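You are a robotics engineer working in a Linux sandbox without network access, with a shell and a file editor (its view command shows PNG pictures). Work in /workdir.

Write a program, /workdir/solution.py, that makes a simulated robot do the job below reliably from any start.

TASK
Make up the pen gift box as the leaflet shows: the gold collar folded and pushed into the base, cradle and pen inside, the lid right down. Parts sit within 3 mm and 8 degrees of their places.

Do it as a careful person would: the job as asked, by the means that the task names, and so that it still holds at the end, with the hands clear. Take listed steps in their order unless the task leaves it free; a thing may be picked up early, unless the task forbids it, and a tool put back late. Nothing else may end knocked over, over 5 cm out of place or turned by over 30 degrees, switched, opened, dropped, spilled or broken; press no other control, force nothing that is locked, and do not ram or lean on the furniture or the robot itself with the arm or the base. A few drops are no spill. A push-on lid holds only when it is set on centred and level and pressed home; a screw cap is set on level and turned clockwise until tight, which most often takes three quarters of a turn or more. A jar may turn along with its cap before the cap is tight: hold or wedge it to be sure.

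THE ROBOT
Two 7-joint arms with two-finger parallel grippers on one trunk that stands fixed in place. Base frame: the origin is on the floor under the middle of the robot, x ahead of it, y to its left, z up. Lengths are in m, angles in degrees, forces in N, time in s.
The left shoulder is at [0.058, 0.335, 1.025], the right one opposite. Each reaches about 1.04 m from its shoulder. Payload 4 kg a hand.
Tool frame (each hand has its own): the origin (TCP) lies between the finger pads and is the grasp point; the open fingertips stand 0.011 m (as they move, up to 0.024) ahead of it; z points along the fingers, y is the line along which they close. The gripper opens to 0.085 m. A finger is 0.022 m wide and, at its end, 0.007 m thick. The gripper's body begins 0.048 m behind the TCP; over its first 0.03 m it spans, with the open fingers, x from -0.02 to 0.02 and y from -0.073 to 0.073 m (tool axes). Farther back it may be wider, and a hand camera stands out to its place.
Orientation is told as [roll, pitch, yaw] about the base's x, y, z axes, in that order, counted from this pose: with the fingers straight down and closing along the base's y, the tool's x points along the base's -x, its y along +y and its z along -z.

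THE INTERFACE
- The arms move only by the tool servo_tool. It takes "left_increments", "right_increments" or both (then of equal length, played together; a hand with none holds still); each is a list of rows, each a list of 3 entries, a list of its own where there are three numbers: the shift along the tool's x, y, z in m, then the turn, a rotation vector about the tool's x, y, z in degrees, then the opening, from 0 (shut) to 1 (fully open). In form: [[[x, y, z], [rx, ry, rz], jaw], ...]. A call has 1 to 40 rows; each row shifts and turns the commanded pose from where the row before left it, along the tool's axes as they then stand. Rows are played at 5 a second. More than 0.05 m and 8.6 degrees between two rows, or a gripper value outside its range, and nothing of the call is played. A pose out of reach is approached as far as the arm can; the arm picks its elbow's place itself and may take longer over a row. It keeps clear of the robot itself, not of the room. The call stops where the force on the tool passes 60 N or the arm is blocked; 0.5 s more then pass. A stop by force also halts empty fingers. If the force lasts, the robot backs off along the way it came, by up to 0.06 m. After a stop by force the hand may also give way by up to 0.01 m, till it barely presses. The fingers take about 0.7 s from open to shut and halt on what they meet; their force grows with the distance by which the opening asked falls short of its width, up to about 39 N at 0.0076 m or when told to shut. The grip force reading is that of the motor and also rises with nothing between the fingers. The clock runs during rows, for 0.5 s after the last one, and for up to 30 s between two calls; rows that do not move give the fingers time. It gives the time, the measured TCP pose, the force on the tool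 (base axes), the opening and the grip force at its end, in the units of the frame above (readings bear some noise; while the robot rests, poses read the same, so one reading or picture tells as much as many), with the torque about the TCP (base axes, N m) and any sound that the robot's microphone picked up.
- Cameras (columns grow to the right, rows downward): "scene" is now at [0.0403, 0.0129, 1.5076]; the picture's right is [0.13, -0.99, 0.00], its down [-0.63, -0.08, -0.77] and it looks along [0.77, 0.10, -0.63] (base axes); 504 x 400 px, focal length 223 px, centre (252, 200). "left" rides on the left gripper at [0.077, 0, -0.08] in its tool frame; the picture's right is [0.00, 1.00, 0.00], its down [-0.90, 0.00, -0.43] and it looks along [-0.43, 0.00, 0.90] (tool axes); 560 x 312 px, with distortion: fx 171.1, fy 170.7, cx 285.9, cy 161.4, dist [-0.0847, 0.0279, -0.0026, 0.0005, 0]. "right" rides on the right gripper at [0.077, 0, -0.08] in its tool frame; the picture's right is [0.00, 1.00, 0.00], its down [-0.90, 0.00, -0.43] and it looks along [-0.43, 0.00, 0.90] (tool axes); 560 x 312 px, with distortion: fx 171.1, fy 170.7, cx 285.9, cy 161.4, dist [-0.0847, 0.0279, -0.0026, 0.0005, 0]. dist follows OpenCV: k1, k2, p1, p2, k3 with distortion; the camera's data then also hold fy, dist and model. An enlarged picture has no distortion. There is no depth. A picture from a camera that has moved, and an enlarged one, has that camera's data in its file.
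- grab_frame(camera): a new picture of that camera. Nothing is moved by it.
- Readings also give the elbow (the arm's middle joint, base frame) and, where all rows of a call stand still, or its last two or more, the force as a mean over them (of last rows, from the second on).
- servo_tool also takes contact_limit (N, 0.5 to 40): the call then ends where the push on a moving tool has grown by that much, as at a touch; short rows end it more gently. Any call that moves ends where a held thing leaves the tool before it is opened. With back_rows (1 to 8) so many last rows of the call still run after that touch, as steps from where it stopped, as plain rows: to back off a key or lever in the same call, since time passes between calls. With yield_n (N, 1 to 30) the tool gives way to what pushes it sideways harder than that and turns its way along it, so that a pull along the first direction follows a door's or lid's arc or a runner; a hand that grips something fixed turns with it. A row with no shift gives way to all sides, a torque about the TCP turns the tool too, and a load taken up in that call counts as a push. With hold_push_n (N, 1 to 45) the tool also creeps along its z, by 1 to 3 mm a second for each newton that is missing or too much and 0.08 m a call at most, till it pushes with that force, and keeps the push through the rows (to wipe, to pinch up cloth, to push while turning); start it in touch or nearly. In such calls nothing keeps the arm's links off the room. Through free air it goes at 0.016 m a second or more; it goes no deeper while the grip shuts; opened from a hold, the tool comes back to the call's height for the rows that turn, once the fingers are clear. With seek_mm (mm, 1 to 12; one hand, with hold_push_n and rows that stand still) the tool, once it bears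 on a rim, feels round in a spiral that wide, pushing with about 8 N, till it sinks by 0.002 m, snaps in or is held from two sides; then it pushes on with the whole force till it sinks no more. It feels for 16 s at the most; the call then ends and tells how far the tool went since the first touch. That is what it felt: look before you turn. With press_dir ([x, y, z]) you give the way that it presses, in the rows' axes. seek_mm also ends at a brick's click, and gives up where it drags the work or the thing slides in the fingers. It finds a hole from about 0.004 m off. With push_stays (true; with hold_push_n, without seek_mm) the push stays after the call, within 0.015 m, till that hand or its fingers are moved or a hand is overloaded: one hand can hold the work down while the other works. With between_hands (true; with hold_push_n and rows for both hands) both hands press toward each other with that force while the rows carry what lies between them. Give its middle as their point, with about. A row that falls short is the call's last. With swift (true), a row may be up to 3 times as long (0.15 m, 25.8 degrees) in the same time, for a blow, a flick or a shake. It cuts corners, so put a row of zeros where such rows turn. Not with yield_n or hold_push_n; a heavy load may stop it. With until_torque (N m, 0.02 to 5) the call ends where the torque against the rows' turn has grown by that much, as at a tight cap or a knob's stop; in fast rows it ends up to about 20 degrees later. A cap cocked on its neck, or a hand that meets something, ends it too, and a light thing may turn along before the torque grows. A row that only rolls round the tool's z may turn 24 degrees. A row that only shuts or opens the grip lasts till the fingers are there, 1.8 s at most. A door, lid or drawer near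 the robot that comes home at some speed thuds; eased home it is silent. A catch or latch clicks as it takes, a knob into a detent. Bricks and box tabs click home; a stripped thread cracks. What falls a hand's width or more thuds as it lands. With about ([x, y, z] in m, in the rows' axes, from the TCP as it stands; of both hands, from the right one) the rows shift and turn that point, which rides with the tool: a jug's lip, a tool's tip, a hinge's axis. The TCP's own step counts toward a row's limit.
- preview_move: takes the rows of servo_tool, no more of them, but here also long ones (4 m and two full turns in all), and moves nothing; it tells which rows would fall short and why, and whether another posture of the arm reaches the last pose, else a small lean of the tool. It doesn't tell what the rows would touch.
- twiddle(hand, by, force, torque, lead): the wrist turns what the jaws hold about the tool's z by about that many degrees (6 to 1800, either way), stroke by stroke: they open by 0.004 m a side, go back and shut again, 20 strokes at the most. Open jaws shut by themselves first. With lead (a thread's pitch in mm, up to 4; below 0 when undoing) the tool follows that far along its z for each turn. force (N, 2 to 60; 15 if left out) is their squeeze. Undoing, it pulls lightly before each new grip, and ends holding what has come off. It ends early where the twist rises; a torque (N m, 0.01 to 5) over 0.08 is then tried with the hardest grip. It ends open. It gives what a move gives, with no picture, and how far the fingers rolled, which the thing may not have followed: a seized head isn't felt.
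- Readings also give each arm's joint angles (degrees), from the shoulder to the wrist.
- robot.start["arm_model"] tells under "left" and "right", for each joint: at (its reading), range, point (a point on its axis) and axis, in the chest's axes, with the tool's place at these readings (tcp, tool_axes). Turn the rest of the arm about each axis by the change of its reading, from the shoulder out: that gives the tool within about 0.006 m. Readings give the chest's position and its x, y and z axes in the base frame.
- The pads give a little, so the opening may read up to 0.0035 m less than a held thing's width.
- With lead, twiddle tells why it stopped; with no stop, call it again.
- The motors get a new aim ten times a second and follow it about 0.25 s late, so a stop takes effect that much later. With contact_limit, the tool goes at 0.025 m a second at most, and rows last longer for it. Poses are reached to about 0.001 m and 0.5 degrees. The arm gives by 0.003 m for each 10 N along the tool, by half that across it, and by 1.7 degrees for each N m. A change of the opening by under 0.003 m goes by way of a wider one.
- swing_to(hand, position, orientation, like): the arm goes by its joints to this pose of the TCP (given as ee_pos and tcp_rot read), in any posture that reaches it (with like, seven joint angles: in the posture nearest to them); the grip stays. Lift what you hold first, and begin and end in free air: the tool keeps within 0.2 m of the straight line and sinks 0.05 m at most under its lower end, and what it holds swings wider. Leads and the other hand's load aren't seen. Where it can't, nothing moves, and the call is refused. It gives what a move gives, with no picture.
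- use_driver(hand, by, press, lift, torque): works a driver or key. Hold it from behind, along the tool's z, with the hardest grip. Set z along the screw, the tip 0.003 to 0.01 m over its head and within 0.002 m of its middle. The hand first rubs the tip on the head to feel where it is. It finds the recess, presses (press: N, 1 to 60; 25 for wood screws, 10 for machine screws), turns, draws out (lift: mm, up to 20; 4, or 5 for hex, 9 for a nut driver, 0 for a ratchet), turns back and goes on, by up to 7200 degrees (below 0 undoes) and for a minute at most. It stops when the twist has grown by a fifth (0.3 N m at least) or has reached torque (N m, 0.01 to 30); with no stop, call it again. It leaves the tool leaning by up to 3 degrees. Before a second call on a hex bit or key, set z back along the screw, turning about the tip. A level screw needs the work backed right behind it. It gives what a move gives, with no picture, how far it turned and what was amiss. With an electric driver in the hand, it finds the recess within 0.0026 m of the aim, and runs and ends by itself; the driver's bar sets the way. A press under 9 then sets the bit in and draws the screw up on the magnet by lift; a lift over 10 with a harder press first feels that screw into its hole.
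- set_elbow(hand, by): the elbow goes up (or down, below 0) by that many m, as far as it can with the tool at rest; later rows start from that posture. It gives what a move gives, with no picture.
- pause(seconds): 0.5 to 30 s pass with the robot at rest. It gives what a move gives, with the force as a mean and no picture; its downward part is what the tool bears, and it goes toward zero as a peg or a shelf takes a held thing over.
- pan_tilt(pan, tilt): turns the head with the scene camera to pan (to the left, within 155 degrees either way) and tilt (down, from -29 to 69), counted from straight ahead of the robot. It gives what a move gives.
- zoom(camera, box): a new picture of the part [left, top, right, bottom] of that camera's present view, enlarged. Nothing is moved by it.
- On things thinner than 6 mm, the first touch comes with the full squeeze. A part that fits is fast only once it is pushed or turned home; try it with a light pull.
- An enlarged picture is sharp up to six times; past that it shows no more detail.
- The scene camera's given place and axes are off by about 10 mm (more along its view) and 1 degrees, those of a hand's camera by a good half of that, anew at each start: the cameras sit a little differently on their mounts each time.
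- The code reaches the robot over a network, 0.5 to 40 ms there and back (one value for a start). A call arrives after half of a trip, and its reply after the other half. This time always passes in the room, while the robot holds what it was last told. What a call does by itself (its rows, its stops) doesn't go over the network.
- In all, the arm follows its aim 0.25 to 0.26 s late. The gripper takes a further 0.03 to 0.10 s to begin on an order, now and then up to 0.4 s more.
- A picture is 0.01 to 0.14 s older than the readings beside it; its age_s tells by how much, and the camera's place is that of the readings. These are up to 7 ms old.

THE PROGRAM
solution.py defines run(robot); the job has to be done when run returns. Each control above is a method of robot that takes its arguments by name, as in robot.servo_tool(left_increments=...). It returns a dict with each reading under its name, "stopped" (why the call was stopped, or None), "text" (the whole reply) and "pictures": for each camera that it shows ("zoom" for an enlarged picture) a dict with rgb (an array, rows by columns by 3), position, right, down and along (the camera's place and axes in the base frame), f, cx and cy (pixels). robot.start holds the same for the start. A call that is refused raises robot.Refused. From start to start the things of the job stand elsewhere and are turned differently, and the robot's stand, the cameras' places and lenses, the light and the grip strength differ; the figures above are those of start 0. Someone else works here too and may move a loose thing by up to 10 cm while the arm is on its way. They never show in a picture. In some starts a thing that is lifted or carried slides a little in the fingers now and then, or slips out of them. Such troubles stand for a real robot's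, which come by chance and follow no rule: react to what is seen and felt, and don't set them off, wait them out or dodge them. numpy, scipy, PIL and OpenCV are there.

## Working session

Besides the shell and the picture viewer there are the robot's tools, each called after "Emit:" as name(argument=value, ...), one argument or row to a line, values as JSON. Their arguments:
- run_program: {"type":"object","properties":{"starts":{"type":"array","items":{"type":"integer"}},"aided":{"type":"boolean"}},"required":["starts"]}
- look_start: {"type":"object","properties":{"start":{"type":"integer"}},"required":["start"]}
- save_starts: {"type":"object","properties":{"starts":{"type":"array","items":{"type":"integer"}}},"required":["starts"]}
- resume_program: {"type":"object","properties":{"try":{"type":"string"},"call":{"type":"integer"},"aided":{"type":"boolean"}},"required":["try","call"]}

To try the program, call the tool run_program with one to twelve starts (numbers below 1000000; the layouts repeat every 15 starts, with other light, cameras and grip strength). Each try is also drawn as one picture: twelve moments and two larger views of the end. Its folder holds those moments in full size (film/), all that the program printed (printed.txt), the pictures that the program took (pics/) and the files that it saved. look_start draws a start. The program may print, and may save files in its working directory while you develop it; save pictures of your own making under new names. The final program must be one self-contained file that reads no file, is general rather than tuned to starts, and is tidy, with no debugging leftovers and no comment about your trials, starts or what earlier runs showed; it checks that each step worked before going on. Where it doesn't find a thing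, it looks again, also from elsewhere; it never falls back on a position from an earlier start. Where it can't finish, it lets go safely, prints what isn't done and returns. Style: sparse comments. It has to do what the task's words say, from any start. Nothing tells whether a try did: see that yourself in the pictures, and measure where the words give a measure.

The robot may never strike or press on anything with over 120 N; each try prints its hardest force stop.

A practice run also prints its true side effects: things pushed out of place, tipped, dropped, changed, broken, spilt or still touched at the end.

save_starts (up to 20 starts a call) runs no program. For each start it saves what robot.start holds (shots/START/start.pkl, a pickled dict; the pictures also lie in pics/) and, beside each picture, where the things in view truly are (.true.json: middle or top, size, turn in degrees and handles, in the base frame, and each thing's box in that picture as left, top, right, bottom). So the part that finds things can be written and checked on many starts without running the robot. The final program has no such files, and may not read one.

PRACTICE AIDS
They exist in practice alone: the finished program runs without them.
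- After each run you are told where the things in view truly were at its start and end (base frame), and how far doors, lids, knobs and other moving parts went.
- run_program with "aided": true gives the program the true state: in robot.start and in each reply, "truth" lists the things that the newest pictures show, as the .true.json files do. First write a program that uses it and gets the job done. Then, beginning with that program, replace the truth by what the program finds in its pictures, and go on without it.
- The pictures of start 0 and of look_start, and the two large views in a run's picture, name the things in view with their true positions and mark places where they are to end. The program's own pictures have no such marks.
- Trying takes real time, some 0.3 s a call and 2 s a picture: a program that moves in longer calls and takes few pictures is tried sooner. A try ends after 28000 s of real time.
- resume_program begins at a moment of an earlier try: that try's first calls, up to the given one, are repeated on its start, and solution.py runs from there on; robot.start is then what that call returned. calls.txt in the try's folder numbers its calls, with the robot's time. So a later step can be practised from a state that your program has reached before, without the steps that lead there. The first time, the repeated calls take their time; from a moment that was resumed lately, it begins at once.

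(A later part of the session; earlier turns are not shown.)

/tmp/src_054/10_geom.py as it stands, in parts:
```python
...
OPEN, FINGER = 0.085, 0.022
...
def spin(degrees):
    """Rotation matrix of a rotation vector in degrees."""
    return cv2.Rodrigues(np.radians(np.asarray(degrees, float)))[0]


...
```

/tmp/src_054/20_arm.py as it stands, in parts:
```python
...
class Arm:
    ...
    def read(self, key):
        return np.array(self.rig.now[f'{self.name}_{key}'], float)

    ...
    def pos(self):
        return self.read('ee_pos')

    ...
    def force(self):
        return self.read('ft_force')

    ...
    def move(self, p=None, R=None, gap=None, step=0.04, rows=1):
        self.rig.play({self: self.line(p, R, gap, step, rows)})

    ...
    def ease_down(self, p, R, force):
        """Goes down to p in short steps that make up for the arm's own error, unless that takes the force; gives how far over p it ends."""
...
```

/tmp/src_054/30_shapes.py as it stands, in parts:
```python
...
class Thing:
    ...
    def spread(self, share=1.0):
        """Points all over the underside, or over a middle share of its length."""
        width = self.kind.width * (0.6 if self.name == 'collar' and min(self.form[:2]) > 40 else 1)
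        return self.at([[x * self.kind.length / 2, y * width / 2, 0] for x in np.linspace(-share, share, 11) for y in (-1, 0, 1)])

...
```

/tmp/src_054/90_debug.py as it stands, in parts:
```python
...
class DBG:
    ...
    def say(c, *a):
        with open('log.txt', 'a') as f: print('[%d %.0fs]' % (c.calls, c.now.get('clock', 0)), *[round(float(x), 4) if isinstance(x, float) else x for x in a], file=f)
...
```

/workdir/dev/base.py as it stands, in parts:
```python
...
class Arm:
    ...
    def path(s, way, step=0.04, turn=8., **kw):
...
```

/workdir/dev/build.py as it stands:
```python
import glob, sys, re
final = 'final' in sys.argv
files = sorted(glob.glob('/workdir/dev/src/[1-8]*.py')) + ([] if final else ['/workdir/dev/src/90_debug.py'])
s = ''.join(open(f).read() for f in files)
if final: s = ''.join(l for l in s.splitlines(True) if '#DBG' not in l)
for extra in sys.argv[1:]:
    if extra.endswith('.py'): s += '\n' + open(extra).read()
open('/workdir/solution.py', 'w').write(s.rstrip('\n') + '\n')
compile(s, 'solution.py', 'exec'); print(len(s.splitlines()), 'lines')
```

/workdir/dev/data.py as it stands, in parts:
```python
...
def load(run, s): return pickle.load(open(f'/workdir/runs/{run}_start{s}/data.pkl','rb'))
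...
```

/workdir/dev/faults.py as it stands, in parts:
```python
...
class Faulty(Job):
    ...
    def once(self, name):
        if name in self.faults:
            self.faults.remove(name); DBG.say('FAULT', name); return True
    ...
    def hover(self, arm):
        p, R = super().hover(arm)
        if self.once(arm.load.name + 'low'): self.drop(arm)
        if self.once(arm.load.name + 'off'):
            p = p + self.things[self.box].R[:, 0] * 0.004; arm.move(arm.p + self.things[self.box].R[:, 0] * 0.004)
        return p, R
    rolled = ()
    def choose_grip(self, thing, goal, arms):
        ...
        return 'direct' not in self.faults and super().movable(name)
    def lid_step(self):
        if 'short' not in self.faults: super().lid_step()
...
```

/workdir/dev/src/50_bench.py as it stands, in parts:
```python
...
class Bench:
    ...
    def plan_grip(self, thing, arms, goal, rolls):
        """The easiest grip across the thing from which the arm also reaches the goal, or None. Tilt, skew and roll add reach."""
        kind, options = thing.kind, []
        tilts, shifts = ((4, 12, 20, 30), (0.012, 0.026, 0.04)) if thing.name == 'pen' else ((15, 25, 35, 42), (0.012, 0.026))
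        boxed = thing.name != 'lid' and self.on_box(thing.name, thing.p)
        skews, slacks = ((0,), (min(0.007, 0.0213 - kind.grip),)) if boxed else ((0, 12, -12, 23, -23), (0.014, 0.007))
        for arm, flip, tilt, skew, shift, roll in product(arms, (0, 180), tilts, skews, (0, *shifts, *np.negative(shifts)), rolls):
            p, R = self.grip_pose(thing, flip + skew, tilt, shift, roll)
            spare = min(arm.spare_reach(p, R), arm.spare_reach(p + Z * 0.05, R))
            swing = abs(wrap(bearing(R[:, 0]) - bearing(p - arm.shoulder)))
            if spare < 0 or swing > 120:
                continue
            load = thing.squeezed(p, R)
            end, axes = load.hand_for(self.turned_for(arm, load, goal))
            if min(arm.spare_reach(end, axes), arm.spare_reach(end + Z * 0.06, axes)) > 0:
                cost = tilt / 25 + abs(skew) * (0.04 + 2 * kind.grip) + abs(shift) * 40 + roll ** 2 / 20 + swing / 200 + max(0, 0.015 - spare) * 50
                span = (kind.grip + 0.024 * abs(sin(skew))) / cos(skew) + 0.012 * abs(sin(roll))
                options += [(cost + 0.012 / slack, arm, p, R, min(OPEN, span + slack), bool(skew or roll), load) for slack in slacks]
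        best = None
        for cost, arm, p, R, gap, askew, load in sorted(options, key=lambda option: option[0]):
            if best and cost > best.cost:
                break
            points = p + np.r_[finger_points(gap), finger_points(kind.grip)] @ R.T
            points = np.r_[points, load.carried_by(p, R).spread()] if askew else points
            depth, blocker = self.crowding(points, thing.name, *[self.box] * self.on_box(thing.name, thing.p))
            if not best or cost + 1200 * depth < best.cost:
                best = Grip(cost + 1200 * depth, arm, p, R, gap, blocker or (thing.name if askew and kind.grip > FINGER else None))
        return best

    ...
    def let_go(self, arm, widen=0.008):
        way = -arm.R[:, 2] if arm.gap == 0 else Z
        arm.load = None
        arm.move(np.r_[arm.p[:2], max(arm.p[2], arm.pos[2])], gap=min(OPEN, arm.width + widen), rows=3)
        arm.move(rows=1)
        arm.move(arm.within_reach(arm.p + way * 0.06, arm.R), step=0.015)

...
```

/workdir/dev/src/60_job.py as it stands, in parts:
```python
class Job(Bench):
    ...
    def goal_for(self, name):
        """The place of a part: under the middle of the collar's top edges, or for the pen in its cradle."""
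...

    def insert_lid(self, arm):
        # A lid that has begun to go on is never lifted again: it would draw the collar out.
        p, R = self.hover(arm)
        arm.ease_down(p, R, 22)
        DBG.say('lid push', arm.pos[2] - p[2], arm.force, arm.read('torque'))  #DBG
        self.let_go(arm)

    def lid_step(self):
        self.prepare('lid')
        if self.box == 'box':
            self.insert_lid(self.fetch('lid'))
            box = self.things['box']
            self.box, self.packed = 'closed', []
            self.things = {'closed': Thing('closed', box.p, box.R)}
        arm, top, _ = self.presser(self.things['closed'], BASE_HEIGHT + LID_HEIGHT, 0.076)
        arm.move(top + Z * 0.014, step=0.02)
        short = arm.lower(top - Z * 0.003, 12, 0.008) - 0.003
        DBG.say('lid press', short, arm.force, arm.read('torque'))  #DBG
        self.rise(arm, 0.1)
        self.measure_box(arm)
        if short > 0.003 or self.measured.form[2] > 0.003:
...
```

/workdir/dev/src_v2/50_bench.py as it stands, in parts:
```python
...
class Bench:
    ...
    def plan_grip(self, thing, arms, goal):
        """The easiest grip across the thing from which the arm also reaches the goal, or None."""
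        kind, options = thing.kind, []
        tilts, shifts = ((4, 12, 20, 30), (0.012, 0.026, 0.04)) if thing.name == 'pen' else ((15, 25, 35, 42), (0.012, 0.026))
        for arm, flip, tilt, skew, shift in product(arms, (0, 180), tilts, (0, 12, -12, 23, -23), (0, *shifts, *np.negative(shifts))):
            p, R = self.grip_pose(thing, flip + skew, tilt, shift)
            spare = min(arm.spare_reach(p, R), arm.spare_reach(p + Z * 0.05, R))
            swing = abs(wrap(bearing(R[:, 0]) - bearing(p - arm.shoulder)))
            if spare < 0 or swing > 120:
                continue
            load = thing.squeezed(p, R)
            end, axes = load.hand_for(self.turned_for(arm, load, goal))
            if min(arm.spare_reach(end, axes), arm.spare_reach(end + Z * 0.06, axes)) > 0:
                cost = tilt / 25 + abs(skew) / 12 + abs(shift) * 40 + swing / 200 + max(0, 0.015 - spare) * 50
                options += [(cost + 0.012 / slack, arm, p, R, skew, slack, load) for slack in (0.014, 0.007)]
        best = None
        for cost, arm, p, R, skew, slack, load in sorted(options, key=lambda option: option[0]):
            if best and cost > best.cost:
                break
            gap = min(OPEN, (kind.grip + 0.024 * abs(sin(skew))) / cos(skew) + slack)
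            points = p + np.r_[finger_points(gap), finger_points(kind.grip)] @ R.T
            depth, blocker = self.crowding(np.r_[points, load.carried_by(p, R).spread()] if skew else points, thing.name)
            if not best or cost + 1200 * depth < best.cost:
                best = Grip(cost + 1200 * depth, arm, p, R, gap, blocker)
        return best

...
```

View /workdir/runs/055_start67/film.png

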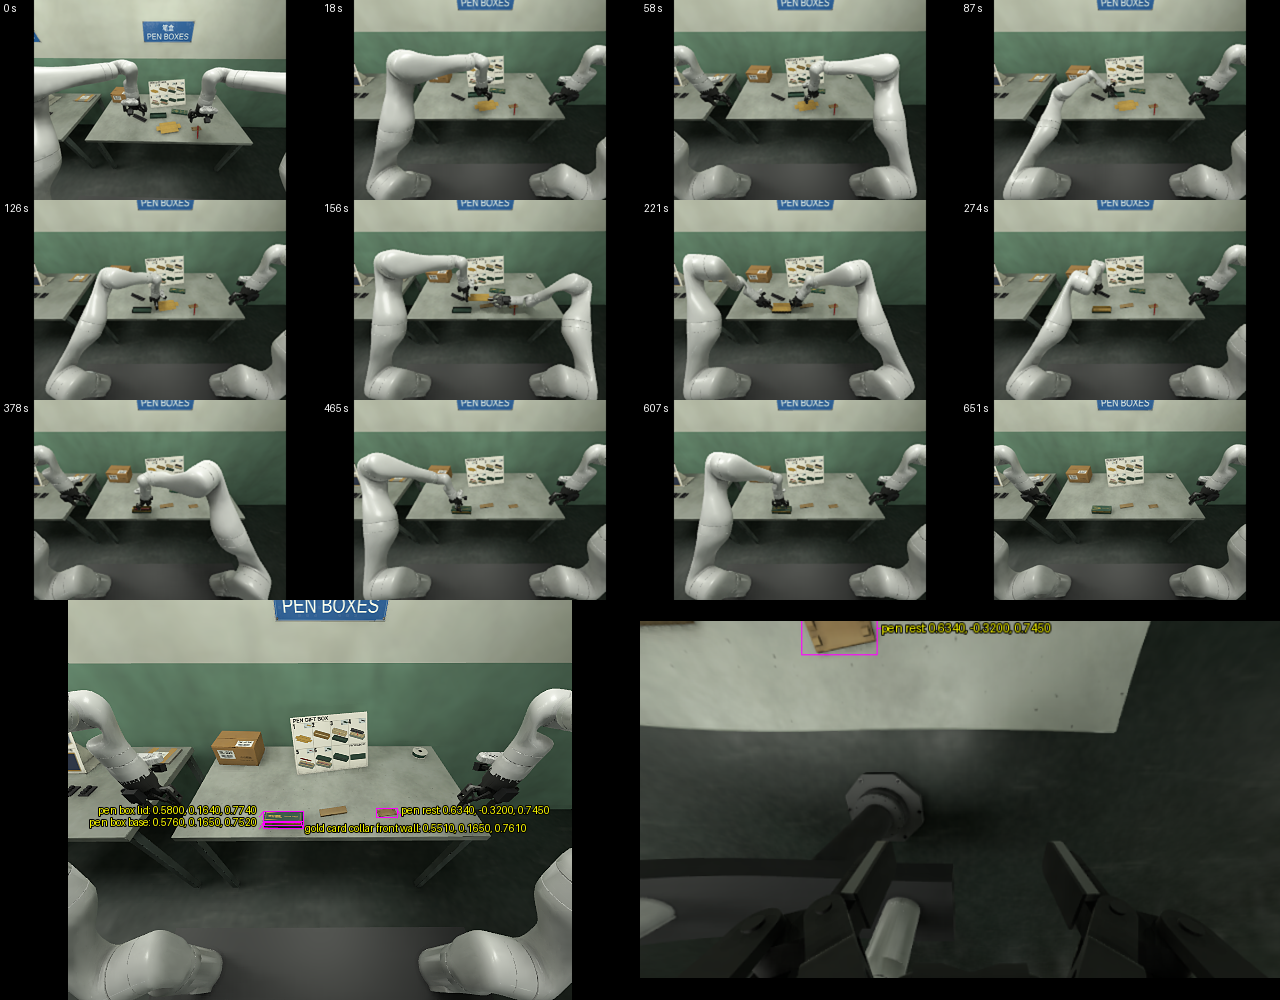

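```bash
cd /workdir && awk '/===== lid/{exit} {print}' runs/055_start67/log.txt | grep -E "box|stands|aim|DONE|table|packed|pressed" | cut -c1-250 | tail -32; cat dev/lidstat.py
```

```text
[0 0s] ===== measuring the table
[39 65s] aim 0.9756 [ -4.22   3.88 -13.39   0.1   -0.53  -0.09]
[39 65s] table 0.7407 [-5.62  0.05  3.9   0.1  -0.14 -0.09] [-0.8   3.41  6.65  0.46 -0.19 -0.34]
[39 65s] DONE measuring the table base[0.783, 0.039, 0.752] y-86.0 t0 collar[0.637, -0.064, 0.753] y-80.0 t0 cradle[0.756, 0.229, 0.751] y-119.0 t0 pen[0.594, -0.321, 0.749] y-17.0 t126 lid[0.843, -0.19, 0.75] y-99.0 t0
[76 114s] aim 0.9938 [-0.2  -0.14 -0.6   0.03 -0.05  0.01]
[144 217s] stands 1.0 [0.43 0.05 0.  ] 0.1489 green 0.9321289
[149 220s] stands 1.0 [ 0.09 -0.16  0.  ] 0.1977 green 0.92180544
[154 222s] stands 1.0 [0.34 0.03 0.  ] 0.1469 green 0.93289775
[180 250s] pressed -0.0017 [-5.9  0.9 18.3] 0.0775 [-0.67  0.48 -1.66] base[0.584, 0.165, 0.752] y-90.0 t0
[186 257s] #29 box  left [583.8 165.  740.7] tilt [0. 0.] [87.8 87.9 88.4 88.3  0.   0. ] m [0.96] err [ 0.8 -0.   0.7] yaw 0.1
[189 260s] #30 box  left [583.5 165.2 740.6] tilt [-0.  0.] [87.8 87.8 88.4 87.9  0.1 -0.2] m [0.96 0.97] err [0.5 0.2 0.6] yaw 0.2
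[193 266s] aim 0.7893 [ 0.13  0.05 -0.56 -0.02  0.01  0.02]
[193 266s] DONE collar base[0.583, 0.165, 0.752] y-90.0 t0 collar[0.584, 0.166, 0.744] y-90.0 t0 cradle[0.756, 0.229, 0.751] y-119.0 t0 pen[0.594, -0.321, 0.749] y-17.0 t126 lid[0.843, -0.19, 0.75] y-99.0 t0
[194 266s] stands 0.9059 [0.24 0.23 0.  ] 0.1566 green 0.84719723
[220 298s] stands 0.7941 [ 0.08  0.03 -0.  ] 0.1842 green 0.8232447
[224 300s] stands 0.976 [-0.19 -0.08 -0.  ] 0.0367 green 0.81746936
[240 319s] #40 box  left [583.6 163.4 740.6] tilt [0. 0.] [87.8 87.8 88.4 87.9  0.1 -0.2] m [0.97] err [ 0.6 -0.6  0.6] yaw 0.4
[243 323s] #41 box  left [582.9 163.6 740.5] tilt [-0. -0.] [88.4 87.1 88.4 87.4  0.1 -0.3] m [0.97 0.97] err [-0.1 -0.4  0.5] yaw 0.4
[243 323s] #42 cradle packed left [583.3 163.2 744.8] tilt [-0.1 -0. ]  m [0.88 0.93] err [0.3 0.3 0.8] yaw 0.2
[248 333s] aim 0.8233 [ 0.12  0.01 -0.76 -0.01  0.    0.03]
[248 333s] DONE cradle base[0.583, 0.164, 0.752] y-90.0 t0 collar[0.583, 0.164, 0.744] y-90.0 t0 cradle[0.583, 0.163, 0.755] y90.0 t0 pen[0.594, -0.321, 0.749] y-17.0 t126 lid[0.843, -0.19, 0.75] y-99.0 t0
[249 333s] stands 0.9024 [ 0.03 -0.34  0.  ] 0.2794 green 0.80558854
[267 355s] stands 0.9782 [-0.   -0.03 -0.  ] 0.0354 green 0.8971992
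[271 357s] stands 0.9737 [-0.02 -0.01 -0.  ] 0.0523 green 0.9036917
[292 378s] #50 box  right [582.8 163.3 740.7] tilt [-0. -0.] [88.1 87.  88.5 87.5  0.1 -0.3] m [0.98] err [-0.2 -0.7  0.7] yaw 0.4
[295 381s] #51 box  right [583.6 163.5 740.7] tilt [-0. -0.] [87.7 87.6 88.7 87.6  0.4 -0.4] m [0.86 0.99] err [ 0.6 -0.5  0.7] yaw 0.4
[295 381s] #52 cradle packed right [583.5 163.2 745.2] tilt [-0.3 -0. ]  m [0.92 0.91] err [0.5 0.2 1.2] yaw 0.2
[295 381s] #53 pen packed right [583.7 162.1 762.3] tilt [0.1 0. ] [0.1] m [0.97 0.98] err [0.7 0.1 1.3] yaw 0.3
[299 388s] aim 0.7902 [ 0.07 -0.17 -0.05  0.02  0.01 -0.  ]
[299 388s] DONE pen base[0.583, 0.164, 0.752] y-90.0 t0 collar[0.583, 0.164, 0.744] y-90.0 t0 cradle[0.583, 0.163, 0.755] y90.0 t0 pen[0.583, 0.162, 0.767] y90.0 t124 lid[0.843, -0.19, 0.75] y-99.0 t0
import sys, glob, re, numpy as np
np.set_printoptions(precision=1, suppress=True)
for d in sorted(d for p in sys.argv[1:] for d in glob.glob(f'/workdir/runs/{p}*')):
    try: L = open(d+'/log.txt').read().split('\n')
    except OSError: continue
    out = []
    for i, l in enumerate(L):
        if 'poised lid' in l:
            E = []
            for m in L[i+1:]:
                if ' ease ' not in m: break
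                E.append([float(x) for x in re.findall(r'-?\d+\.\d*', m[m.index('ease'):])])
            E = np.array(E); k = E[:, 8].argmax(); c = np.argmax(E[:, 8] > 2)
            out.append('lid n%d F%.0f at z%.1f first %s yaw %.1f T%s end %.1f' % (len(E), E[k, 8], E[k, 2], E[c, :3], E[c, 5], (E[k, 9:11]/E[k, 8]*1e3).round(), E[-1, 2]))
        if 'cradle down' in l: out.append('cr' + l[l.index('['  , 5):l.index(']', 16)+1])
        if 'on rim' in l: out.append('rim %.1f' % (float(l.split()[4])*1e3))
        if 'SLIDE' in l: out.append('slide-' + l.split('SLIDE')[1].split('[')[0].split()[-1])
        if 'MOVED' in l: out.append('MOVED-' + l.split('MOVED')[1].split('[')[0].split()[-1])
        if 'SETBACK' in l: out.append('SETBACK')
    print(d.split('/')[-1], ' '.join(out))
```

```bash
cd /workdir && python3 dev/lidstat.py 04 05 2>/dev/null | grep -o "^0[0-9_]*start[0-9]*\|lid n[^e]*end [-0-9.]*" | paste -sd' ' | sed 's/ 0\([0-9][0-9]_\)/\n0\1/g' | grep "lid n" > /tmp/ls.txt; wc -l /tmp/ls.txt; python3 - <<'E'
import re
rows=[]
for l in open('/tmp/ls.txt'):
    m=re.search(r'F(\d+) at z(-?[\d.]+) first \[(.*?)\]',l)
    z=float(m[3].split()[2]); rows.append((z,int(m[1]),l.strip()))
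import numpy as np
print(np.histogram([r[0] for r in rows],[0,9,9.5,10,10.5,11,11.5,12,12.5,20]))
print(np.bincount([r[1] for r in rows]))
for r in sorted(rows)[::-1][:14]: print(r[2][:150])
print()
for r in sorted(rows,key=lambda r:-r[1])[:10]: print(r[2][:150])
E
```

```text
41 /tmp/ls.txt
(array([ 1,  0,  2, 18,  8,  6,  3,  0,  3]), array([ 0. ,  9. ,  9.5, 10. , 10.5, 11. , 11.5, 12. , 12.5, 20. ]))
[ 0  0  3  6  9 11  8  0  1  0  1  0  0  0  0  0  1  0  0  0  0  0  0  1]
055_start74 lid n9 F2 at z10.8 first [ 0.3  0.3 15.4] yaw 0.1 T[58. 11.] end 0.3
055_start72 lid n16 F16 at z2.0 first [-0.8  0.1 14.6] yaw -0.3 T[ 1. 27.] end 2.0
055_start73 lid n15 F10 at z0.2 first [ 0.   0.4 13.3] yaw 0.1 T[ 17. -21.] end 0.2
055_start67 lid n14 F23 at z5.5 first [ 0.8  0.3 11.9] yaw 0.1 T[-5. 32.] end 5.5
048_start46 lid n12 F3 at z11.6 first [-0.2 -0.1 11.6] yaw 0.1 T[38. 22.] end 0.2
048_start52 lid n12 F4 at z10.9 first [ 0.  -0.2 11.5] yaw -0.3 T[ 0. 27.] end -0.1
048_start53 lid n11 F3 at z11.3 first [ 0.1 -0.4 11.3] yaw -0.0 T[69. 12.] end 0.4
055_start68 lid n9 F3 at z11.2 first [ 0.5  0.2 11.2] yaw -0.2 T[48. 26.] end 0.3
054_start57 lid n9 F5 at z10.6 first [ 0.3 -0.1 11.1] yaw -0.2 T[-14.  16.] end -0.0
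055_start65 lid n9 F5 at z10.7 first [ 0.1  0.4 11. ] yaw 0.2 T[-14. -12.] end -0.5
047_start37 lid n10 F5 at z10.8 first [-0.1 -0.1 11. ] yaw -0.2 T[12. 13.] end 0.1
048_start45 lid n10 F3 at z10.9 first [ 0.4 -0.1 11. ] yaw -0.0 T[18. 24.] end -0.2
048_start42 lid n9 F3 at z10.4 first [ 0.4  0.5 10.9] yaw 0.2 T[-53.   3.] end -0.4
054_start64 lid n9 F5 at z10.3 first [ 0.4  0.8 10.8] yaw 0.0 T[-4. 27.] end 0.4

055_start67 lid n14 F23 at z5.5 first [ 0.8  0.3 11.9] yaw 0.1 T[-5. 32.] end 5.5
055_start72 lid n16 F16 at z2.0 first [-0.8  0.1 14.6] yaw -0.3 T[ 1. 27.] end 2.0
055_start73 lid n15 F10 at z0.2 first [ 0.   0.4 13.3] yaw 0.1 T[ 17. -21.] end 0.2
045_start38 lid n10 F8 at z9.5 first [ 0.4 -0.3 10.3] yaw -0.1 T[-4.  5.] end 0.2
047_start35 lid n9 F6 at z10.3 first [-0.1 -0.1 10.2] yaw 0.1 T[10. 11.] end -0.6
047_start38 lid n12 F6 at z10.2 first [ 0.2 -0.4 10.2] yaw -0.0 T[30.  3.] end 0.3
048_start48 lid n11 F6 at z9.7 first [ 0.7  0.2 10.2] yaw -0.2 T[ 0. 19.] end -0.5
048_start51 lid n9 F6 at z10.2 first [ 0.2 -0.2 10.6] yaw 0.1 T[36.  2.] end 0.0
054_start56 lid n12 F6 at z10.1 first [ 0.7 -0.4 10.5] yaw -0.1 T[-16.  11.] end -0.5
054_start58 lid n10 F6 at z10.0 first [ 0.3  0.1 10.2] yaw 0.1 T[23. 30.] end 0.4
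```

```bash
cd /workdir && for s in 72 73 74 68; do echo == $s; awk '/===== lid/{p=1} p' runs/055_start$s/log.txt | grep -E "ease|poised|lid push|lid press|held|take|DONE" | cut -c1-170 | tail -26 | grep -v "^.*ease \[.*\(8\.\|6\.\)[0-9]*\] .*XXX"; done | cut -c1-150 | sed 's/  */ /g'
```

```text
== 72
[342 478s] ease [-0.83 -0.14 0.71] [ 0.09 -0.02 -0.22] [ 0.2 -1.3 0.1] [0.01 0.02 0.01]
[343 478s] ease [ 0.17 -0.14 0.61] [ 0.09 -0.02 -0.22] [-0.5 1.7 -0.2] [-0.01 0. 0.01]
[344 479s] ease [ 0.17 -0.14 0.41] [ 0.09 -0.02 -0.22] [-0.6 0.1 0.7] [-0.01 -0.01 -0.01]
[344 479s] poised lid [ 1. 0. 48.] yaw 0 tilt 10
[344 479s] ease [ 0.17 -0.14 16.16] [ 0.09 -0.02 -0.22] [-0.6 0.1 0.7] [-0.01 -0.01 -0.01]
[345 480s] ease [ 0.47 -0.34 15.66] [ 0.19 -0.02 -0.22] [ 0.5 -0.3 0.5] [0.08 0.02 0. ]
[346 481s] ease [-0.83 0.06 14.56] [ 0.19 0.07 -0.3 ] [-0.6 -0.3 2.8] [ 0.01 0.12 -0.04]
[347 482s] ease [ 0.37 0.26 14.66] [ 0.09 0.17 -0.27] [-2. -0.4 8.2] [-0.04 0.27 0.02]
[348 482s] ease [ 0.37 0.56 14.36] [ 0.09 0.17 -0.27] [-0.4 -1.1 9.3] [-0.1 0.31 -0.01]
[349 483s] ease [ 0.47 0.66 14.36] [ 0.19 0.17 -0.27] [-0.6 -0.9 10.7] [-0.05 0.34 0.01]
[350 484s] ease [ 0.37 0.66 12.16] [ 0.29 0.17 -0.17] [-1.3 0.2 10.6] [-0.02 0.31 0.06]
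[351 485s] ease [0.47 0.66 9.96] [ 0.39 -0.02 -0.22] [-0.8 -0.2 9.5] [0. 0.27 0. ]
[352 485s] ease [0.57 0.66 8.66] [ 0.39 -0.12 -0.35] [0.4 0.4 9.8] [-0.01 0.27 0. ]
[353 486s] ease [0.77 0.76 7.56] [ 0.39 -0.12 -0.15] [ 1. 0.5 10. ] [ 0.07 0.25 -0.14]
[354 487s] ease [0.67 0.66 7.46] [-0.01 -0.12 -0.15] [ 0.7 2. 10. ] [ 0.17 0.23 -0.04]
[355 488s] ease [0.77 0.46 6.26] [-0.01 -0.12 -0.25] [ 0. 1.2 11.4] [ 0.12 0.31 -0.08]
[356 488s] ease [0.27 0.26 4.66] [-0.21 -0.22 -0.27] [ 1.3 1.8 13.1] [ 0.05 0.24 -0.07]
[357 489s] ease [0.37 0.06 4.26] [-0.22 -0.31 -0.2 ] [ 0.8 1.6 14.4] [ 0.05 0.26 -0.07]
[358 490s] ease [ 0.37 -0.14 3.06] [-0.21 -0.22 -0.27] [ 0.7 0.6 14.2] [ 0.04 0.41 -0.04]
[359 490s] ease [ 0.47 -0.24 1.96] [-0.21 -0.22 -0.17] [ 2.4 1.2 15.8] [ 0.02 0.42 -0.05]
[360 491s] SLIDE pen box lid [-1.7 -0.7 16.2] -> [-0.4 0.5 12.9] tilt 0 z 0.774 w 0.0582 lid_step>insert_lid>ease_down>move
[360 491s] ease [ -2.73 -2.64 -11.54] [-0.42 -0.51 -0.15] [-0.4 -1.5 4.6] [ 0.38 -0.02 0.1 ]
[360 491s] lid push -0.0115 [-0.4 -1.5 4.6] [ 0.38 -0.02 0.1 ]
[374 514s] lid press -0.0005 [-1. 0.9 11.4] [ 0.1 0.12 -0.01]
[375 516s] STOP stopped in row 3 (left hand): the held thing left the tool; the commanded pose is now the measured one lid_step>lid_step>rise>move
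[386 528s] DONE lid base[0.702, 0.001, 0.752] y90.0 t0 collar[0.702, 0.001, 0.744] y-90.0 t0 cradle[0.702, 0.002, 0.755] y-90.0 t0 pen[0.702, 0.001, 0
== 73
[304 403s] #53 lid held right [ 603.6 -270.2 787.6] tilt [ 0.2 -0.4] m [0.85 0.94] err [ 0.6 -0.2 -0.4] yaw 0.4 t5
[305 404s] ease [0.63 2.22 6.37] [ 0.41 -0.2 -0.38] [ 0.3 0.3 -0.7] [0.01 0.01 0. ]
[306 405s] ease [-0.57 1.32 4.97] [-0.08 -0.15 0.1 ] [ 0.8 -0.2 0.1] [ 0.03 -0.01 0. ]
[307 406s] ease [-0.37 0.22 4.17] [-0.08 -0.15 0.1 ] [0.2 0.5 0. ] [ 0.01 -0.04 0. ]
[308 406s] ease [0.43 0.62 2.67] [-0.08 -0.15 0.1 ] [ 0.8 -0.1 -0.1] [0.01 0.02 0. ]
[309 407s] ease [0.53 0.22 0.47] [-0.08 -0.15 0.1 ] [ 0.2 -0.9 0.8] [ 0.02 -0.04 0.03]
[309 407s] poised lid [ 0.9 -0.5 47. ] yaw 0 tilt 5
[309 407s] ease [ 0.53 0.22 16.22] [-0.08 -0.15 0.1 ] [ 0.2 -0.9 0.8] [ 0.02 -0.04 0.03]
[310 408s] ease [ 0.73 0.12 14.62] [-0.08 -0.15 0.1 ] [0.9 0.7 0.5] [-0.01 -0.01 0.01]
[311 409s] ease [-0.37 0.32 13.82] [ 0.05 -0.19 0.17] [0.2 0.4 1. ] [0.13 0.03 0.01]
[312 409s] ease [ 0.03 0.42 13.32] [ 0.32 -0.25 0.12] [-0.9 0.2 4. ] [ 0.24 -0.03 0.01]
[313 410s] ease [ 0.13 0.12 12.62] [ 0.42 -0.42 0.17] [1.3 0.6 1.2] [ 0.02 -0.07 -0.01]
[314 411s] ease [-0.47 0.22 8.12] [-0.27 -0.04 0.15] [-0.5 0.2 3.3] [-0.08 0.06 0.01]
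[315 411s] ease [-0.27 0.22 7.92] [-0.32 0.05 0.07] [-2. -1.1 6.2] [-0.06 0.14 -0.01]
[316 412s] ease [-0.37 0.22 3.32] [-0.18 0.01 0.15] [0.4 0. 0.8] [0. 0. 0.01]
[317 413s] ease [-0.07 -0.68 1.42] [-0.22 -0.12 0.12] [0.4 0.6 2.6] [-0.01 -0.03 0. ]
[318 414s] ease [ 0.13 -0.58 1.42] [-0.22 -0.12 0.12] [-1.8 -1.9 4.5] [ 0.04 -0.03 0.02]
[319 414s] ease [ 0.33 -0.38 1.32] [-0.17 -0.2 0.1 ] [-1.7 -1.2 6.3] [ 0.07 -0.01 -0.01]
[320 415s] ease [1.23 0.12 1.02] [ 0.03 -0.54 0.09] [-0.3 -1.2 8.2] [ 0.15 -0.13 0. ]
[321 416s] ease [1.43 0.12 1.02] [ 0.15 -0.35 0.12] [-0.7 -0.1 8.5] [ 0.09 -0.23 0.04]
[322 416s] ease [1.13 0.12 1.02] [ 0.05 -0.19 0.07] [0.8 0.6 9.4] [ 0.22 -0.3 0.01]
[323 417s] ease [ 0.63 -0.18 0.22] [ 0.05 -0.19 -0.03] [-0.5 -0.7 10.5] [ 0.18 -0.22 0. ]
[323 417s] lid push 0.0002 [-0.5 -0.7 10.5] [ 0.18 -0.22 0. ]
[333 431s] lid press -0.0006 [-2.9 -1.1 13. ] [0.07 0.09 0. ]
[334 432s] STOP stopped in row 3 (right hand): the held thing left the tool; the commanded pose is now the measured one lid_step>lid_step>rise>move
[345 443s] DONE lid base[0.602, -0.273, 0.752] y-60.0 t0 collar[0.602, -0.273, 0.744] y-60.0 t0 cradle[0.601, -0.273, 0.755] y-59.0 t0 pen[0.601, -0.2
== 74
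[299 407s] take lid roll 9.9493
[308 417s] #53 lid held right [ 874.7 -274.2 798.6] tilt [-0.1 -9.9] m [0.83] err [ 1. -0.6 -1.5] yaw 0.4 t0
[311 421s] #54 lid held right [700.2 -14. 799.8] tilt [0.1 0.1] m [0.83] err [ 0.2 1. -2.2] yaw -0.4 t10
[325 442s] take lid roll 0.0
[332 451s] #57 lid held left [699.8 -17. 800.2] tilt [-0. 0.2] m [0.99] err [-0.1 0. 0.2] yaw 0.2 t0
[336 455s] #58 lid held left [592.5 223.6 800.4] tilt [-0.3 0. ] m [0.98 0.99] err [ 0.5 -0.4 0.4] yaw -0.5 t0
[340 458s] #59 lid held left [591.8 223.4 788.9] tilt [-0.2 -0. ] m [1. 0.99] err [-0.2 -0.5 -0.1] yaw -0.5 t0
[341 459s] ease [ 1.52 -0.99 6.5 ] [-0.18 0.12 0.05] [-0.2 -0.7 -0.1] [ 0.04 -0.02 0.02]
[342 460s] ease [0.52 0.41 6.8 ] [-0.2 0.03 0.07] [0.5 0.1 0.7] [ 0. 0.04 -0.01]
[343 461s] ease [-0.28 0.31 4.1 ] [-0.2 0.03 0.07] [ 0.3 -0.5 -1. ] [0. 0.02 0. ]
[344 462s] ease [-0.38 0.01 2. ] [-0.18 0.12 0.05] [-0.3 -0.5 0.2] [-0.02 0. 0.01]
[345 462s] ease [ 0.32 0.31 -0.3 ] [-0.18 0.12 0.05] [-0.3 0.3 -0.4] [-0.03 0. 0. ]
[345 462s] poised lid [ 1.2 -0.7 46. ] yaw 1 tilt 0
[345 462s] ease [ 0.32 0.31 15.45] [-0.18 0.12 0.05] [-0.3 0.3 -0.4] [-0.03 0. 0. ]
[346 463s] ease [ 0.32 0.11 14.55] [-0.18 0.12 0.05] [0. 0.7 0.3] [ 0. -0.03 0.01]
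[347 464s] ease [-0.68 0.11 11.95] [-0.18 0.12 0.05] [-0.6 1.2 0.1] [0.01 0.01 0. ]
[348 464s] ease [-0.28 -0.69 10.85] [-0.08 0.09 -0.05] [-1.2 0.7 1.9] [ 0.11 0.02 -0.01]
[349 465s] ease [ 0.02 -0.29 7.25] [-0.18 0.12 0.05] [0.5 0.6 0. ] [-0.01 0.02 0.05]
[350 466s] ease [ 0.42 -0.29 6.65] [-0.2 0.03 -0.03] [-0.1 0. 0.6] [-0.01 0.01 0. ]
[351 467s] ease [ 0.32 -0.29 4.35] [-0.18 0.12 0.05] [0.8 0.5 0.1] [-0.01 0.02 -0.02]
[352 468s] ease [-0.58 0.61 2.45] [-0.3 0.05 0.07] [ 0.4 -0.5 0.4] [-0.04 0.01 0.01]
[353 468s] ease [0.32 0.21 0.35] [-0.18 0.12 0.05] [ 0.1 0.9 -0.1] [ 0. -0.04 -0.02]
[353 468s] lid push 0.0004 [ 0.1 0.9 -0.1] [ 0. -0.04 -0.02]
[363 482s] lid press -0.0005 [-1.2 0.2 12.5] [ 0.07 0.06 -0.02]
[374 494s] DONE lid base[0.59, 0.224, 0.752] y74.0 t0 collar[0.59, 0.223, 0.744] y-106.0 t0 cradle[0.59, 0.224, 0.755] y-106.0 t0 pen[0.59, 0.225, 0.7
== 68
[304 396s] take lid roll 0.0
[312 406s] #56 lid held right [ 819.3 -389.1 799.4] tilt [0.8 0.1] m [1.] err [ 0.3 -0.2 0.4] yaw -0.7 t0
[331 441s] take lid roll -0.0
[338 449s] #60 lid held left [708.2 74.1 799.5] tilt [ 0. -0.2] m [0.99] err [ 0.2 -0.9 -0.5] yaw 0.1 t0
[342 452s] #61 lid held left [581.3 106.3 797.5] tilt [-0.2 0.3] m [0.84 1. ] err [-0.7 0.2 0.5] yaw -0.3 t0
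[346 454s] #62 lid held left [581.1 106. 789.4] tilt [-0. 0.4] m [0.83 1. ] err [ 0.1 -0. 0.4] yaw -0.3 t0
[347 456s] ease [-0.74 -0.32 5.49] [ 0.04 -0.26 -0.23] [-0.6 -0.1 0.1] [ 0.01 0. -0.03]
[348 456s] ease [ 0.16 -0.32 4.39] [ 0.04 -0.36 -0.21] [-0.1 0.1 -0.8] [ 0. 0.02 -0.01]
[349 457s] ease [-0.84 -0.32 1.59] [ 0.04 0.22 -0.26] [-0.4 -0.1 -0.5] [-0.01 -0.01 0.01]
[350 458s] ease [-0.24 -0.12 -0.21] [ 0.04 0.22 -0.26] [0. 0. 0.3] [ 0.03 -0.01 0. ]
[350 458s] poised lid [ 0. 0. 46.] yaw 0 tilt 0
[350 458s] ease [-0.24 -0.12 15.54] [ 0.04 0.22 -0.26] [0. 0. 0.3] [ 0.03 -0.01 0. ]
[351 459s] ease [-0.34 -0.22 14.34] [ 0.04 0.22 -0.26] [-0.1 0.2 -0.5] [-0.04 0. 0.03]
[352 459s] ease [ 0.56 -0.42 12.14] [ 0.14 0.22 -0.16] [-0.1 -0.4 0.2] [ 0.04 -0.04 0.01]
[353 460s] ease [ 0.46 0.18 11.24] [ 0.24 0.32 -0.19] [-0.7 -1.2 2.7] [0.13 0.07 0.03]
[354 461s] ease [0.16 0.38 9.94] [ 0.34 0.22 -0.26] [0.4 0.4 1.6] [ 0.04 0.12 -0.06]
[355 462s] ease [-0.34 0.08 5.64] [ 0.04 0.22 -0.16] [ 0.5 -0.8 0.8] [-0.01 0. 0.02]
[356 463s] ease [0.56 0.08 3.74] [ 0.04 0.22 -0.26] [0.1 0.6 0.9] [0.02 0. 0. ]
[357 463s] ease [-0.44 -0.02 1.94] [ 0.04 0.13 -0.24] [0.5 0.8 0.5] [ 0. -0.03 -0.02]
[358 464s] ease [-0.04 -0.02 0.34] [ 0.14 0.13 -0.24] [ 0.3 -0.5 1.8] [ 0.06 -0.03 -0.01]
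[358 464s] lid push 0.0003 [ 0.3 -0.5 1.8] [ 0.06 -0.03 -0.01]
[369 479s] lid press -0.0017 [-3. 1.5 16.1] [0.15 0.07 0. ]
[370 480s] STOP stopped in row 3 (left hand): the held thing left the tool; the commanded pose is now the measured one lid_step>lid_step>rise>move
[381 492s] DONE lid base[0.583, 0.106, 0.752] y-91.0 t0 collar[0.583, 0.106, 0.744] y-91.0 t0 cradle[0.582, 0.105, 0.755] y-91.0 t0 pen[0.582, 0.105, 
```

```bash
cd /workdir && awk '/===== pen/{p=1} /===== lid/{exit} p' runs/055_start65/log.txt | grep -v " rest  scene" | cut -c1-200 | sed 's/  */ /g'; grep -h "SLIDE\|MOVED" runs/055_start66/log.txt | cut -c1-200
```

```text
[308 412s] ===== pen
[309 412s] stands 0.9103 [-0.21 0.11 0. ] -0.2568 green 0.51866704
[312 421s] #51 pen left [ 542.1 -189.6 740.7] tilt [0.5 0. ] [0.1] m [1.] err [ 0.1 -0.7 0.7] yaw 0.2
[315 423s] #52 pen left [ 542. -189.6 741. ] tilt [0.4 0. ] [0.1] m [0.99 0.99] err [ 0. -0.7 1. ] yaw 0.2
[315 423s] grip pen 1.2395 gap 0.026 tilt 3.5933 at [ 1.23 0. 24.25] None
[315 423s] take pen roll 0.0054
[322 432s] grasp left pen width 0.0116 force 22.7 [-1. 0.4 0.1] [-0.74 -0.43 0.74]
[325 434s] #53 pen held left [ 541.7 -188.9 801.3] tilt [0.9 0.4] [-0.1] m [0.94] err [-0.2 -1. 1.3] yaw 0.3
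[328 438s] stands 0.8546 [ 0.06 -0.03 0. ] 0.0766 green 0.81763536
[329 438s] #54 pen held left [592.7 223. 800. ] tilt [0. 0.] [-0.] m [1. 0.94] err [-0.3 -1. 1. ] yaw 0.5
[332 441s] stands 0.8771 [ 0.02 -0.02 0. ] 0.0401 green 0.8200068
[333 441s] #55 pen held left [592.1 223.1 788.7] tilt [-0.7 0.4] [0.] m [0.98 0.95] err [ 0.1 -1.8 0.7] yaw -0.3
[334 443s] ease [-0.32 -1.58 6.45] [-0.06 0.12 0.26] [ 0.5 -1. 0.3] [ 0. 0.01 -0.02]
[335 443s] ease [-0.32 -0.38 5.25] [-0.08 0.02 0.27] [-0.6 0. -0.3] [-0.01 0. -0.02]
[336 444s] ease [0.78 0.52 3.05] [-0.08 0.02 0.27] [-0.3 0.8 -1. ] [0. 0.01 0. ]
[337 445s] ease [0.68 0.62 2.25] [-0.08 0.02 0.27] [ 0.5 -0.9 -0.9] [-0.05 -0.02 -0.01]
[338 446s] ease [ 0.28 -0.08 -0.25] [-0.08 0.02 0.27] [-0.8 -0.2 0.1] [-0.01 0.01 -0.01]
[338 446s] poised pen [ 2.2 -0.4 30. ] yaw 0 tilt 169
[343 451s] pen down [0.68 1.22 0.05] [-0.4 0.2 -0.4] pen[0.594, 0.228, 0.772] y75.0 t169 cradle[0.593, 0.225, 0.755] y75.0 t0
[351 461s] #56 box left [594.2 225.2 739.9] tilt [ 0. -2.1] [88.2 87.2 87.9 87.9 -0.2 -0.1] m [0.96] err [ 0.7 -0.7 -0.1] yaw -0.1
[354 466s] #57 box left [592.4 225.6 740.4] tilt [-0. -0.] [88.9 86.8 88. 88.1 -0.2 -0. ] m [0.97 0.85] err [-0.6 -0.4 0.4] yaw -0.1
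[354 466s] #58 cradle packed left [592.9 224.8 744.5] tilt [0. 0.] m [0.91 0.92] err [-0.1 -0.2 0.5] yaw -0.1
[354 466s] #59 pen packed left [594.1 228.1 761. ] tilt [ 1.6 -0. ] [0.4] m [0.98 0.97] err [ 0.1 -0.1 -1. ] yaw 0.0
[359 475s] aim 0.8451 [-0.01 0.12 -0.42 -0.01 0. 0.01]
[359 475s] SETBACK the pen is not in its place at work:1766 > <lambda>:1758 > pack:1923 > pack:1648
[359 475s] ===== pen
[360 475s] #60 pen scene [612. 237. 761.] tilt [0. 0.] [0.] m 0 err [18. 9. -1.] yaw -3.0
[360 475s] stands 0.9487 [-0.6 -0.01 0. ] -0.3098 green 0.52490216
[363 481s] #62 box left [592.8 225.4 740.1] tilt [ 0.1 -0.1] [88.6 87.1 87.8 88.1 -0.1 -0.1] m [0.97] err [-0.2 -0.6 0.1] yaw -0.1
[366 486s] #63 box left [592.3 225.6 740.5] tilt [ 0. -0.] [89. 86.8 87.9 88.3 -0.1 0. ] m [0.97 0.88] err [-0.7 -0.4 0.5] yaw -0.1
[366 486s] #64 cradle packed left [592.9 224.8 744.6] tilt [0.1 0. ] m [0.9 0.89] err [-0.1 -0.3 0.6] yaw -0.1
[366 486s] #65 pen packed left [594. 227.8 761.4] tilt [ 1.6 -0. ] [0.3] m [1. 0.99] err [-0. -0.3 -0.6] yaw 0.0
[371 495s] aim 0.8703 [-0.05 0.04 -0.34 0.01 0.01 0. ]
[374 500s] #66 pen left [593.5 227.7 761.2] tilt [ 0. -0.] [0.3] m [0.96] err [-0.5 -0.3 -0.8] yaw -0.5
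[374 500s] #67 pen left [621.3 317.6 740.5] tilt [0. 0.] [0.] m 0 err [ 27.3 89.6 -21.5] yaw 3.0
[377 504s] #68 pen left [594.2 227.5 761.1] tilt [ 0.9 -0. ] [0.5] m [0.99] err [ 0.2 -0.6 -0.9] yaw -0.2
[380 507s] #69 pen left [593.9 227.7 762.1] tilt [ 1.8 -0. ] [0.4] m [1. 1.] err [-0.1 -0.5 0.1] yaw -0.0
[380 507s] grip pen 2.3072 gap 0.019 tilt 5.8198 at [-1.23 -0. 23.79] None
[387 516s] grasp left pen width 0.0116 force 22.4 [ 0.6 -0.4 0.6] [ 0.19 -0.58 -0.33]
[397 527s] #70 box left [594.2 225.1 740.3] tilt [ 0. -2.6] [88.6 86.9 87.9 88.2 -0.1 -0. ] m [0.96] err [ 0.7 -0.8 0.3] yaw -0.0
[400 532s] #71 box left [592.4 225.5 740.5] tilt [-0. -0.] [88.9 86.7 87.9 88.2 0. -0.1] m [0.96 0.87] err [-0.6 -0.5 0.5] yaw -0.0
[400 532s] #72 cradle packed left [593. 224.6 744.6] tilt [0.1 0. ] m [0.88 0.9 ] err [-0. -0.4 0.6] yaw -0.0
[400 532s] #73 pen packed left [593.5 225.4 760.4] tilt [-0. 0.] [0.3] m [0.99 1. ] err [ 0.5 0.4 -0.6] yaw 0.0
[404 538s] aim 0.8481 [-0.04 0.04 -0.39 0. 0.01 0. ]
[404 538s] DONE pen base[0.593, 0.226, 0.752] y-105.0 t0 collar[0.593, 0.226, 0.744] y-105.0 t0 cradle[0.593, 0.225, 0.755] y75.0 t0 pen[0.593, 0.225, 0.767] y75.0 t168 lid[0.835, -0.244, 0.75] y94.0 
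[90 136s] SLIDE gold card collar [102.3   0.3  16.8] -> [ 95.6  -1.3 112.6] tilt 0 z 0.753 w 0.0469 take_blank>take_blank>rise>move
[91 137s] SLIDE gold card collar [ 95.6  -1.3 112.6] -> [ 35.2 -10.4 121.7] tilt 0 z 0.753 w 0.0408 _run_code>collar_step>fold_collar>travel
```

```bash
cd /workdir && python3 - <<'E'
import sys; sys.path.insert(0,'/workdir')
from dev.ed import F
with F('50') as f:
    f.rep('''                options += [(cost + 0.012 / slack, arm, p, R, min(OPEN, span + slack), bool(skew or roll), load) for slack in slacks]
''','''                options += [(cost + 0.012 / slack, arm, p, R, min(OPEN, span + slack), skew, roll, load) for slack in slacks]
''')
    f.rep("for cost, arm, p, R, gap, askew, load in","for cost, arm, p, R, gap, skew, roll, load in")
    f.rep("spread()] if askew else points","spread()] if skew else points")
    f.rep("(thing.name if askew and kind.grip > FINGER else None)","(thing.name if roll or (skew and kind.grip > FINGER) else None)")
with F('60') as f:
    f.sub("    def insert_lid(self, arm):","    def lid_step(self):",'''    def insert_lid(self, arm):
        """Starts the lid gently, and shifts it toward a wall of the collar that its rim lands on; then pushes it down."""
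        p, R = self.hover(arm)
        box = self.things['box']
        for _ in range(5):
            # A lid that has begun to go on is never lifted again: it would draw the collar out.
            if arm.ease_down(p + Z * 0.007, R, 7.5) < 0.0025:
                break
            arm.move(rows=3)
            contact = arm.pos + np.cross(Z, arm.read('torque')) / max(arm.force[2], 5.0)
            side = np.clip(np.rint((contact - box.p) @ box.R / [0.11, 0.03, np.inf]), -1, 1)
            DBG.say('LANDED', (arm.pos - p) * 1e3, arm.force, (contact - box.p) @ box.R * 1e3, side)  #DBG
            arm.move(np.r_[arm.p[:2], p[2] + 0.016], rows=2)
            p = p + box.R @ side * 0.001
            arm.move(p + Z * 0.015, R, rows=2)
        arm.ease_down(p, R, 22 - arm.force[2])
        DBG.say('lid push', arm.pos[2] - p[2], arm.force, arm.read('torque'))  #DBG
        self.let_go(arm)

''')
s=open('dev/faults.py').read()
s=s.replace('''        return p, R
    rolled''','''        for f in list(self.faults):
            if isinstance(f, tuple) and f[0] == arm.load.name and self.once(f):
                box = self.things[self.box]; d = box.R @ [f[1] * 1e-3, f[2] * 1e-3, 0]; turn = spin(f[3] * Z); c = self.goal_for(f[0]).p
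                p = c + turn @ (p - c) + d; R = turn @ R; arm.move(np.r_[p[:2], arm.p[2]], R, rows=2)
        return p, R
    rolled''')
open('dev/faults.py','w').write(s)
E
sed -n '/def insert_lid/,/def lid_step/p' dev/src/60_job.py | tail -8; grep -n "lid_step" dev/src/60_job.py; head -5 runs/055_start70/calls.txt; grep "===== lid" runs/054_start5[4-9]/log.txt
```

```text
            arm.move(np.r_[arm.p[:2], p[2] + 0.016], rows=2)
            p = p + box.R @ side * 0.001
            arm.move(p + Z * 0.015, R, rows=2)
        arm.ease_down(p, R, 22 - arm.force[2])
        DBG.say('lid push', arm.pos[2] - p[2], arm.force, arm.read('torque'))  #DBG
        self.let_go(arm)

    def lid_step(self):
544:    def lid_step(self):
598:                 'lid': self.lid_step}
1 5.4 s servo_tool
2 10.7 s servo_tool
3 11.8 s pan_tilt
4 11.8 s grab_frame
5 11.9 s zoom
runs/054_start54/log.txt:[291 385s] ===== lid
runs/054_start55/log.txt:[303 406s] ===== lid
runs/054_start56/log.txt:[300 397s] ===== lid
runs/054_start57/log.txt:[314 417s] ===== lid
runs/054_start58/log.txt:[290 398s] ===== lid
runs/054_start59/log.txt:[287 393s] ===== lid
```

```bash
cd /workdir && cat > dev/plan.py <<'E'
PLAN = {0: [('lid', 0, 2, 0)], 1: [('lid', 0, -2, 0)], 2: [('lid', 0, 3, 0)], 3: [('lid', 0, -3, 0)], 4: [('lid', 2.5, 0, 0)], 5: [('lid', -2.5, 0, 0)],
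        6: [('lid', 0, 0, 1.5)], 7: [('lid', 2, 2, 0)], 8: [('lid', 0, 1.3, 0.8)], 9: [('lid', 0, -1.6, 0)], 10: [('lid', -3.5, 0, 0)], 11: [('lid', 0, 1.6, 0)], 12: [], 13: [], 14: []}
E
python3 dev/build.py dev/faults.py dev/plan.py
```

```text
1954 lines
```

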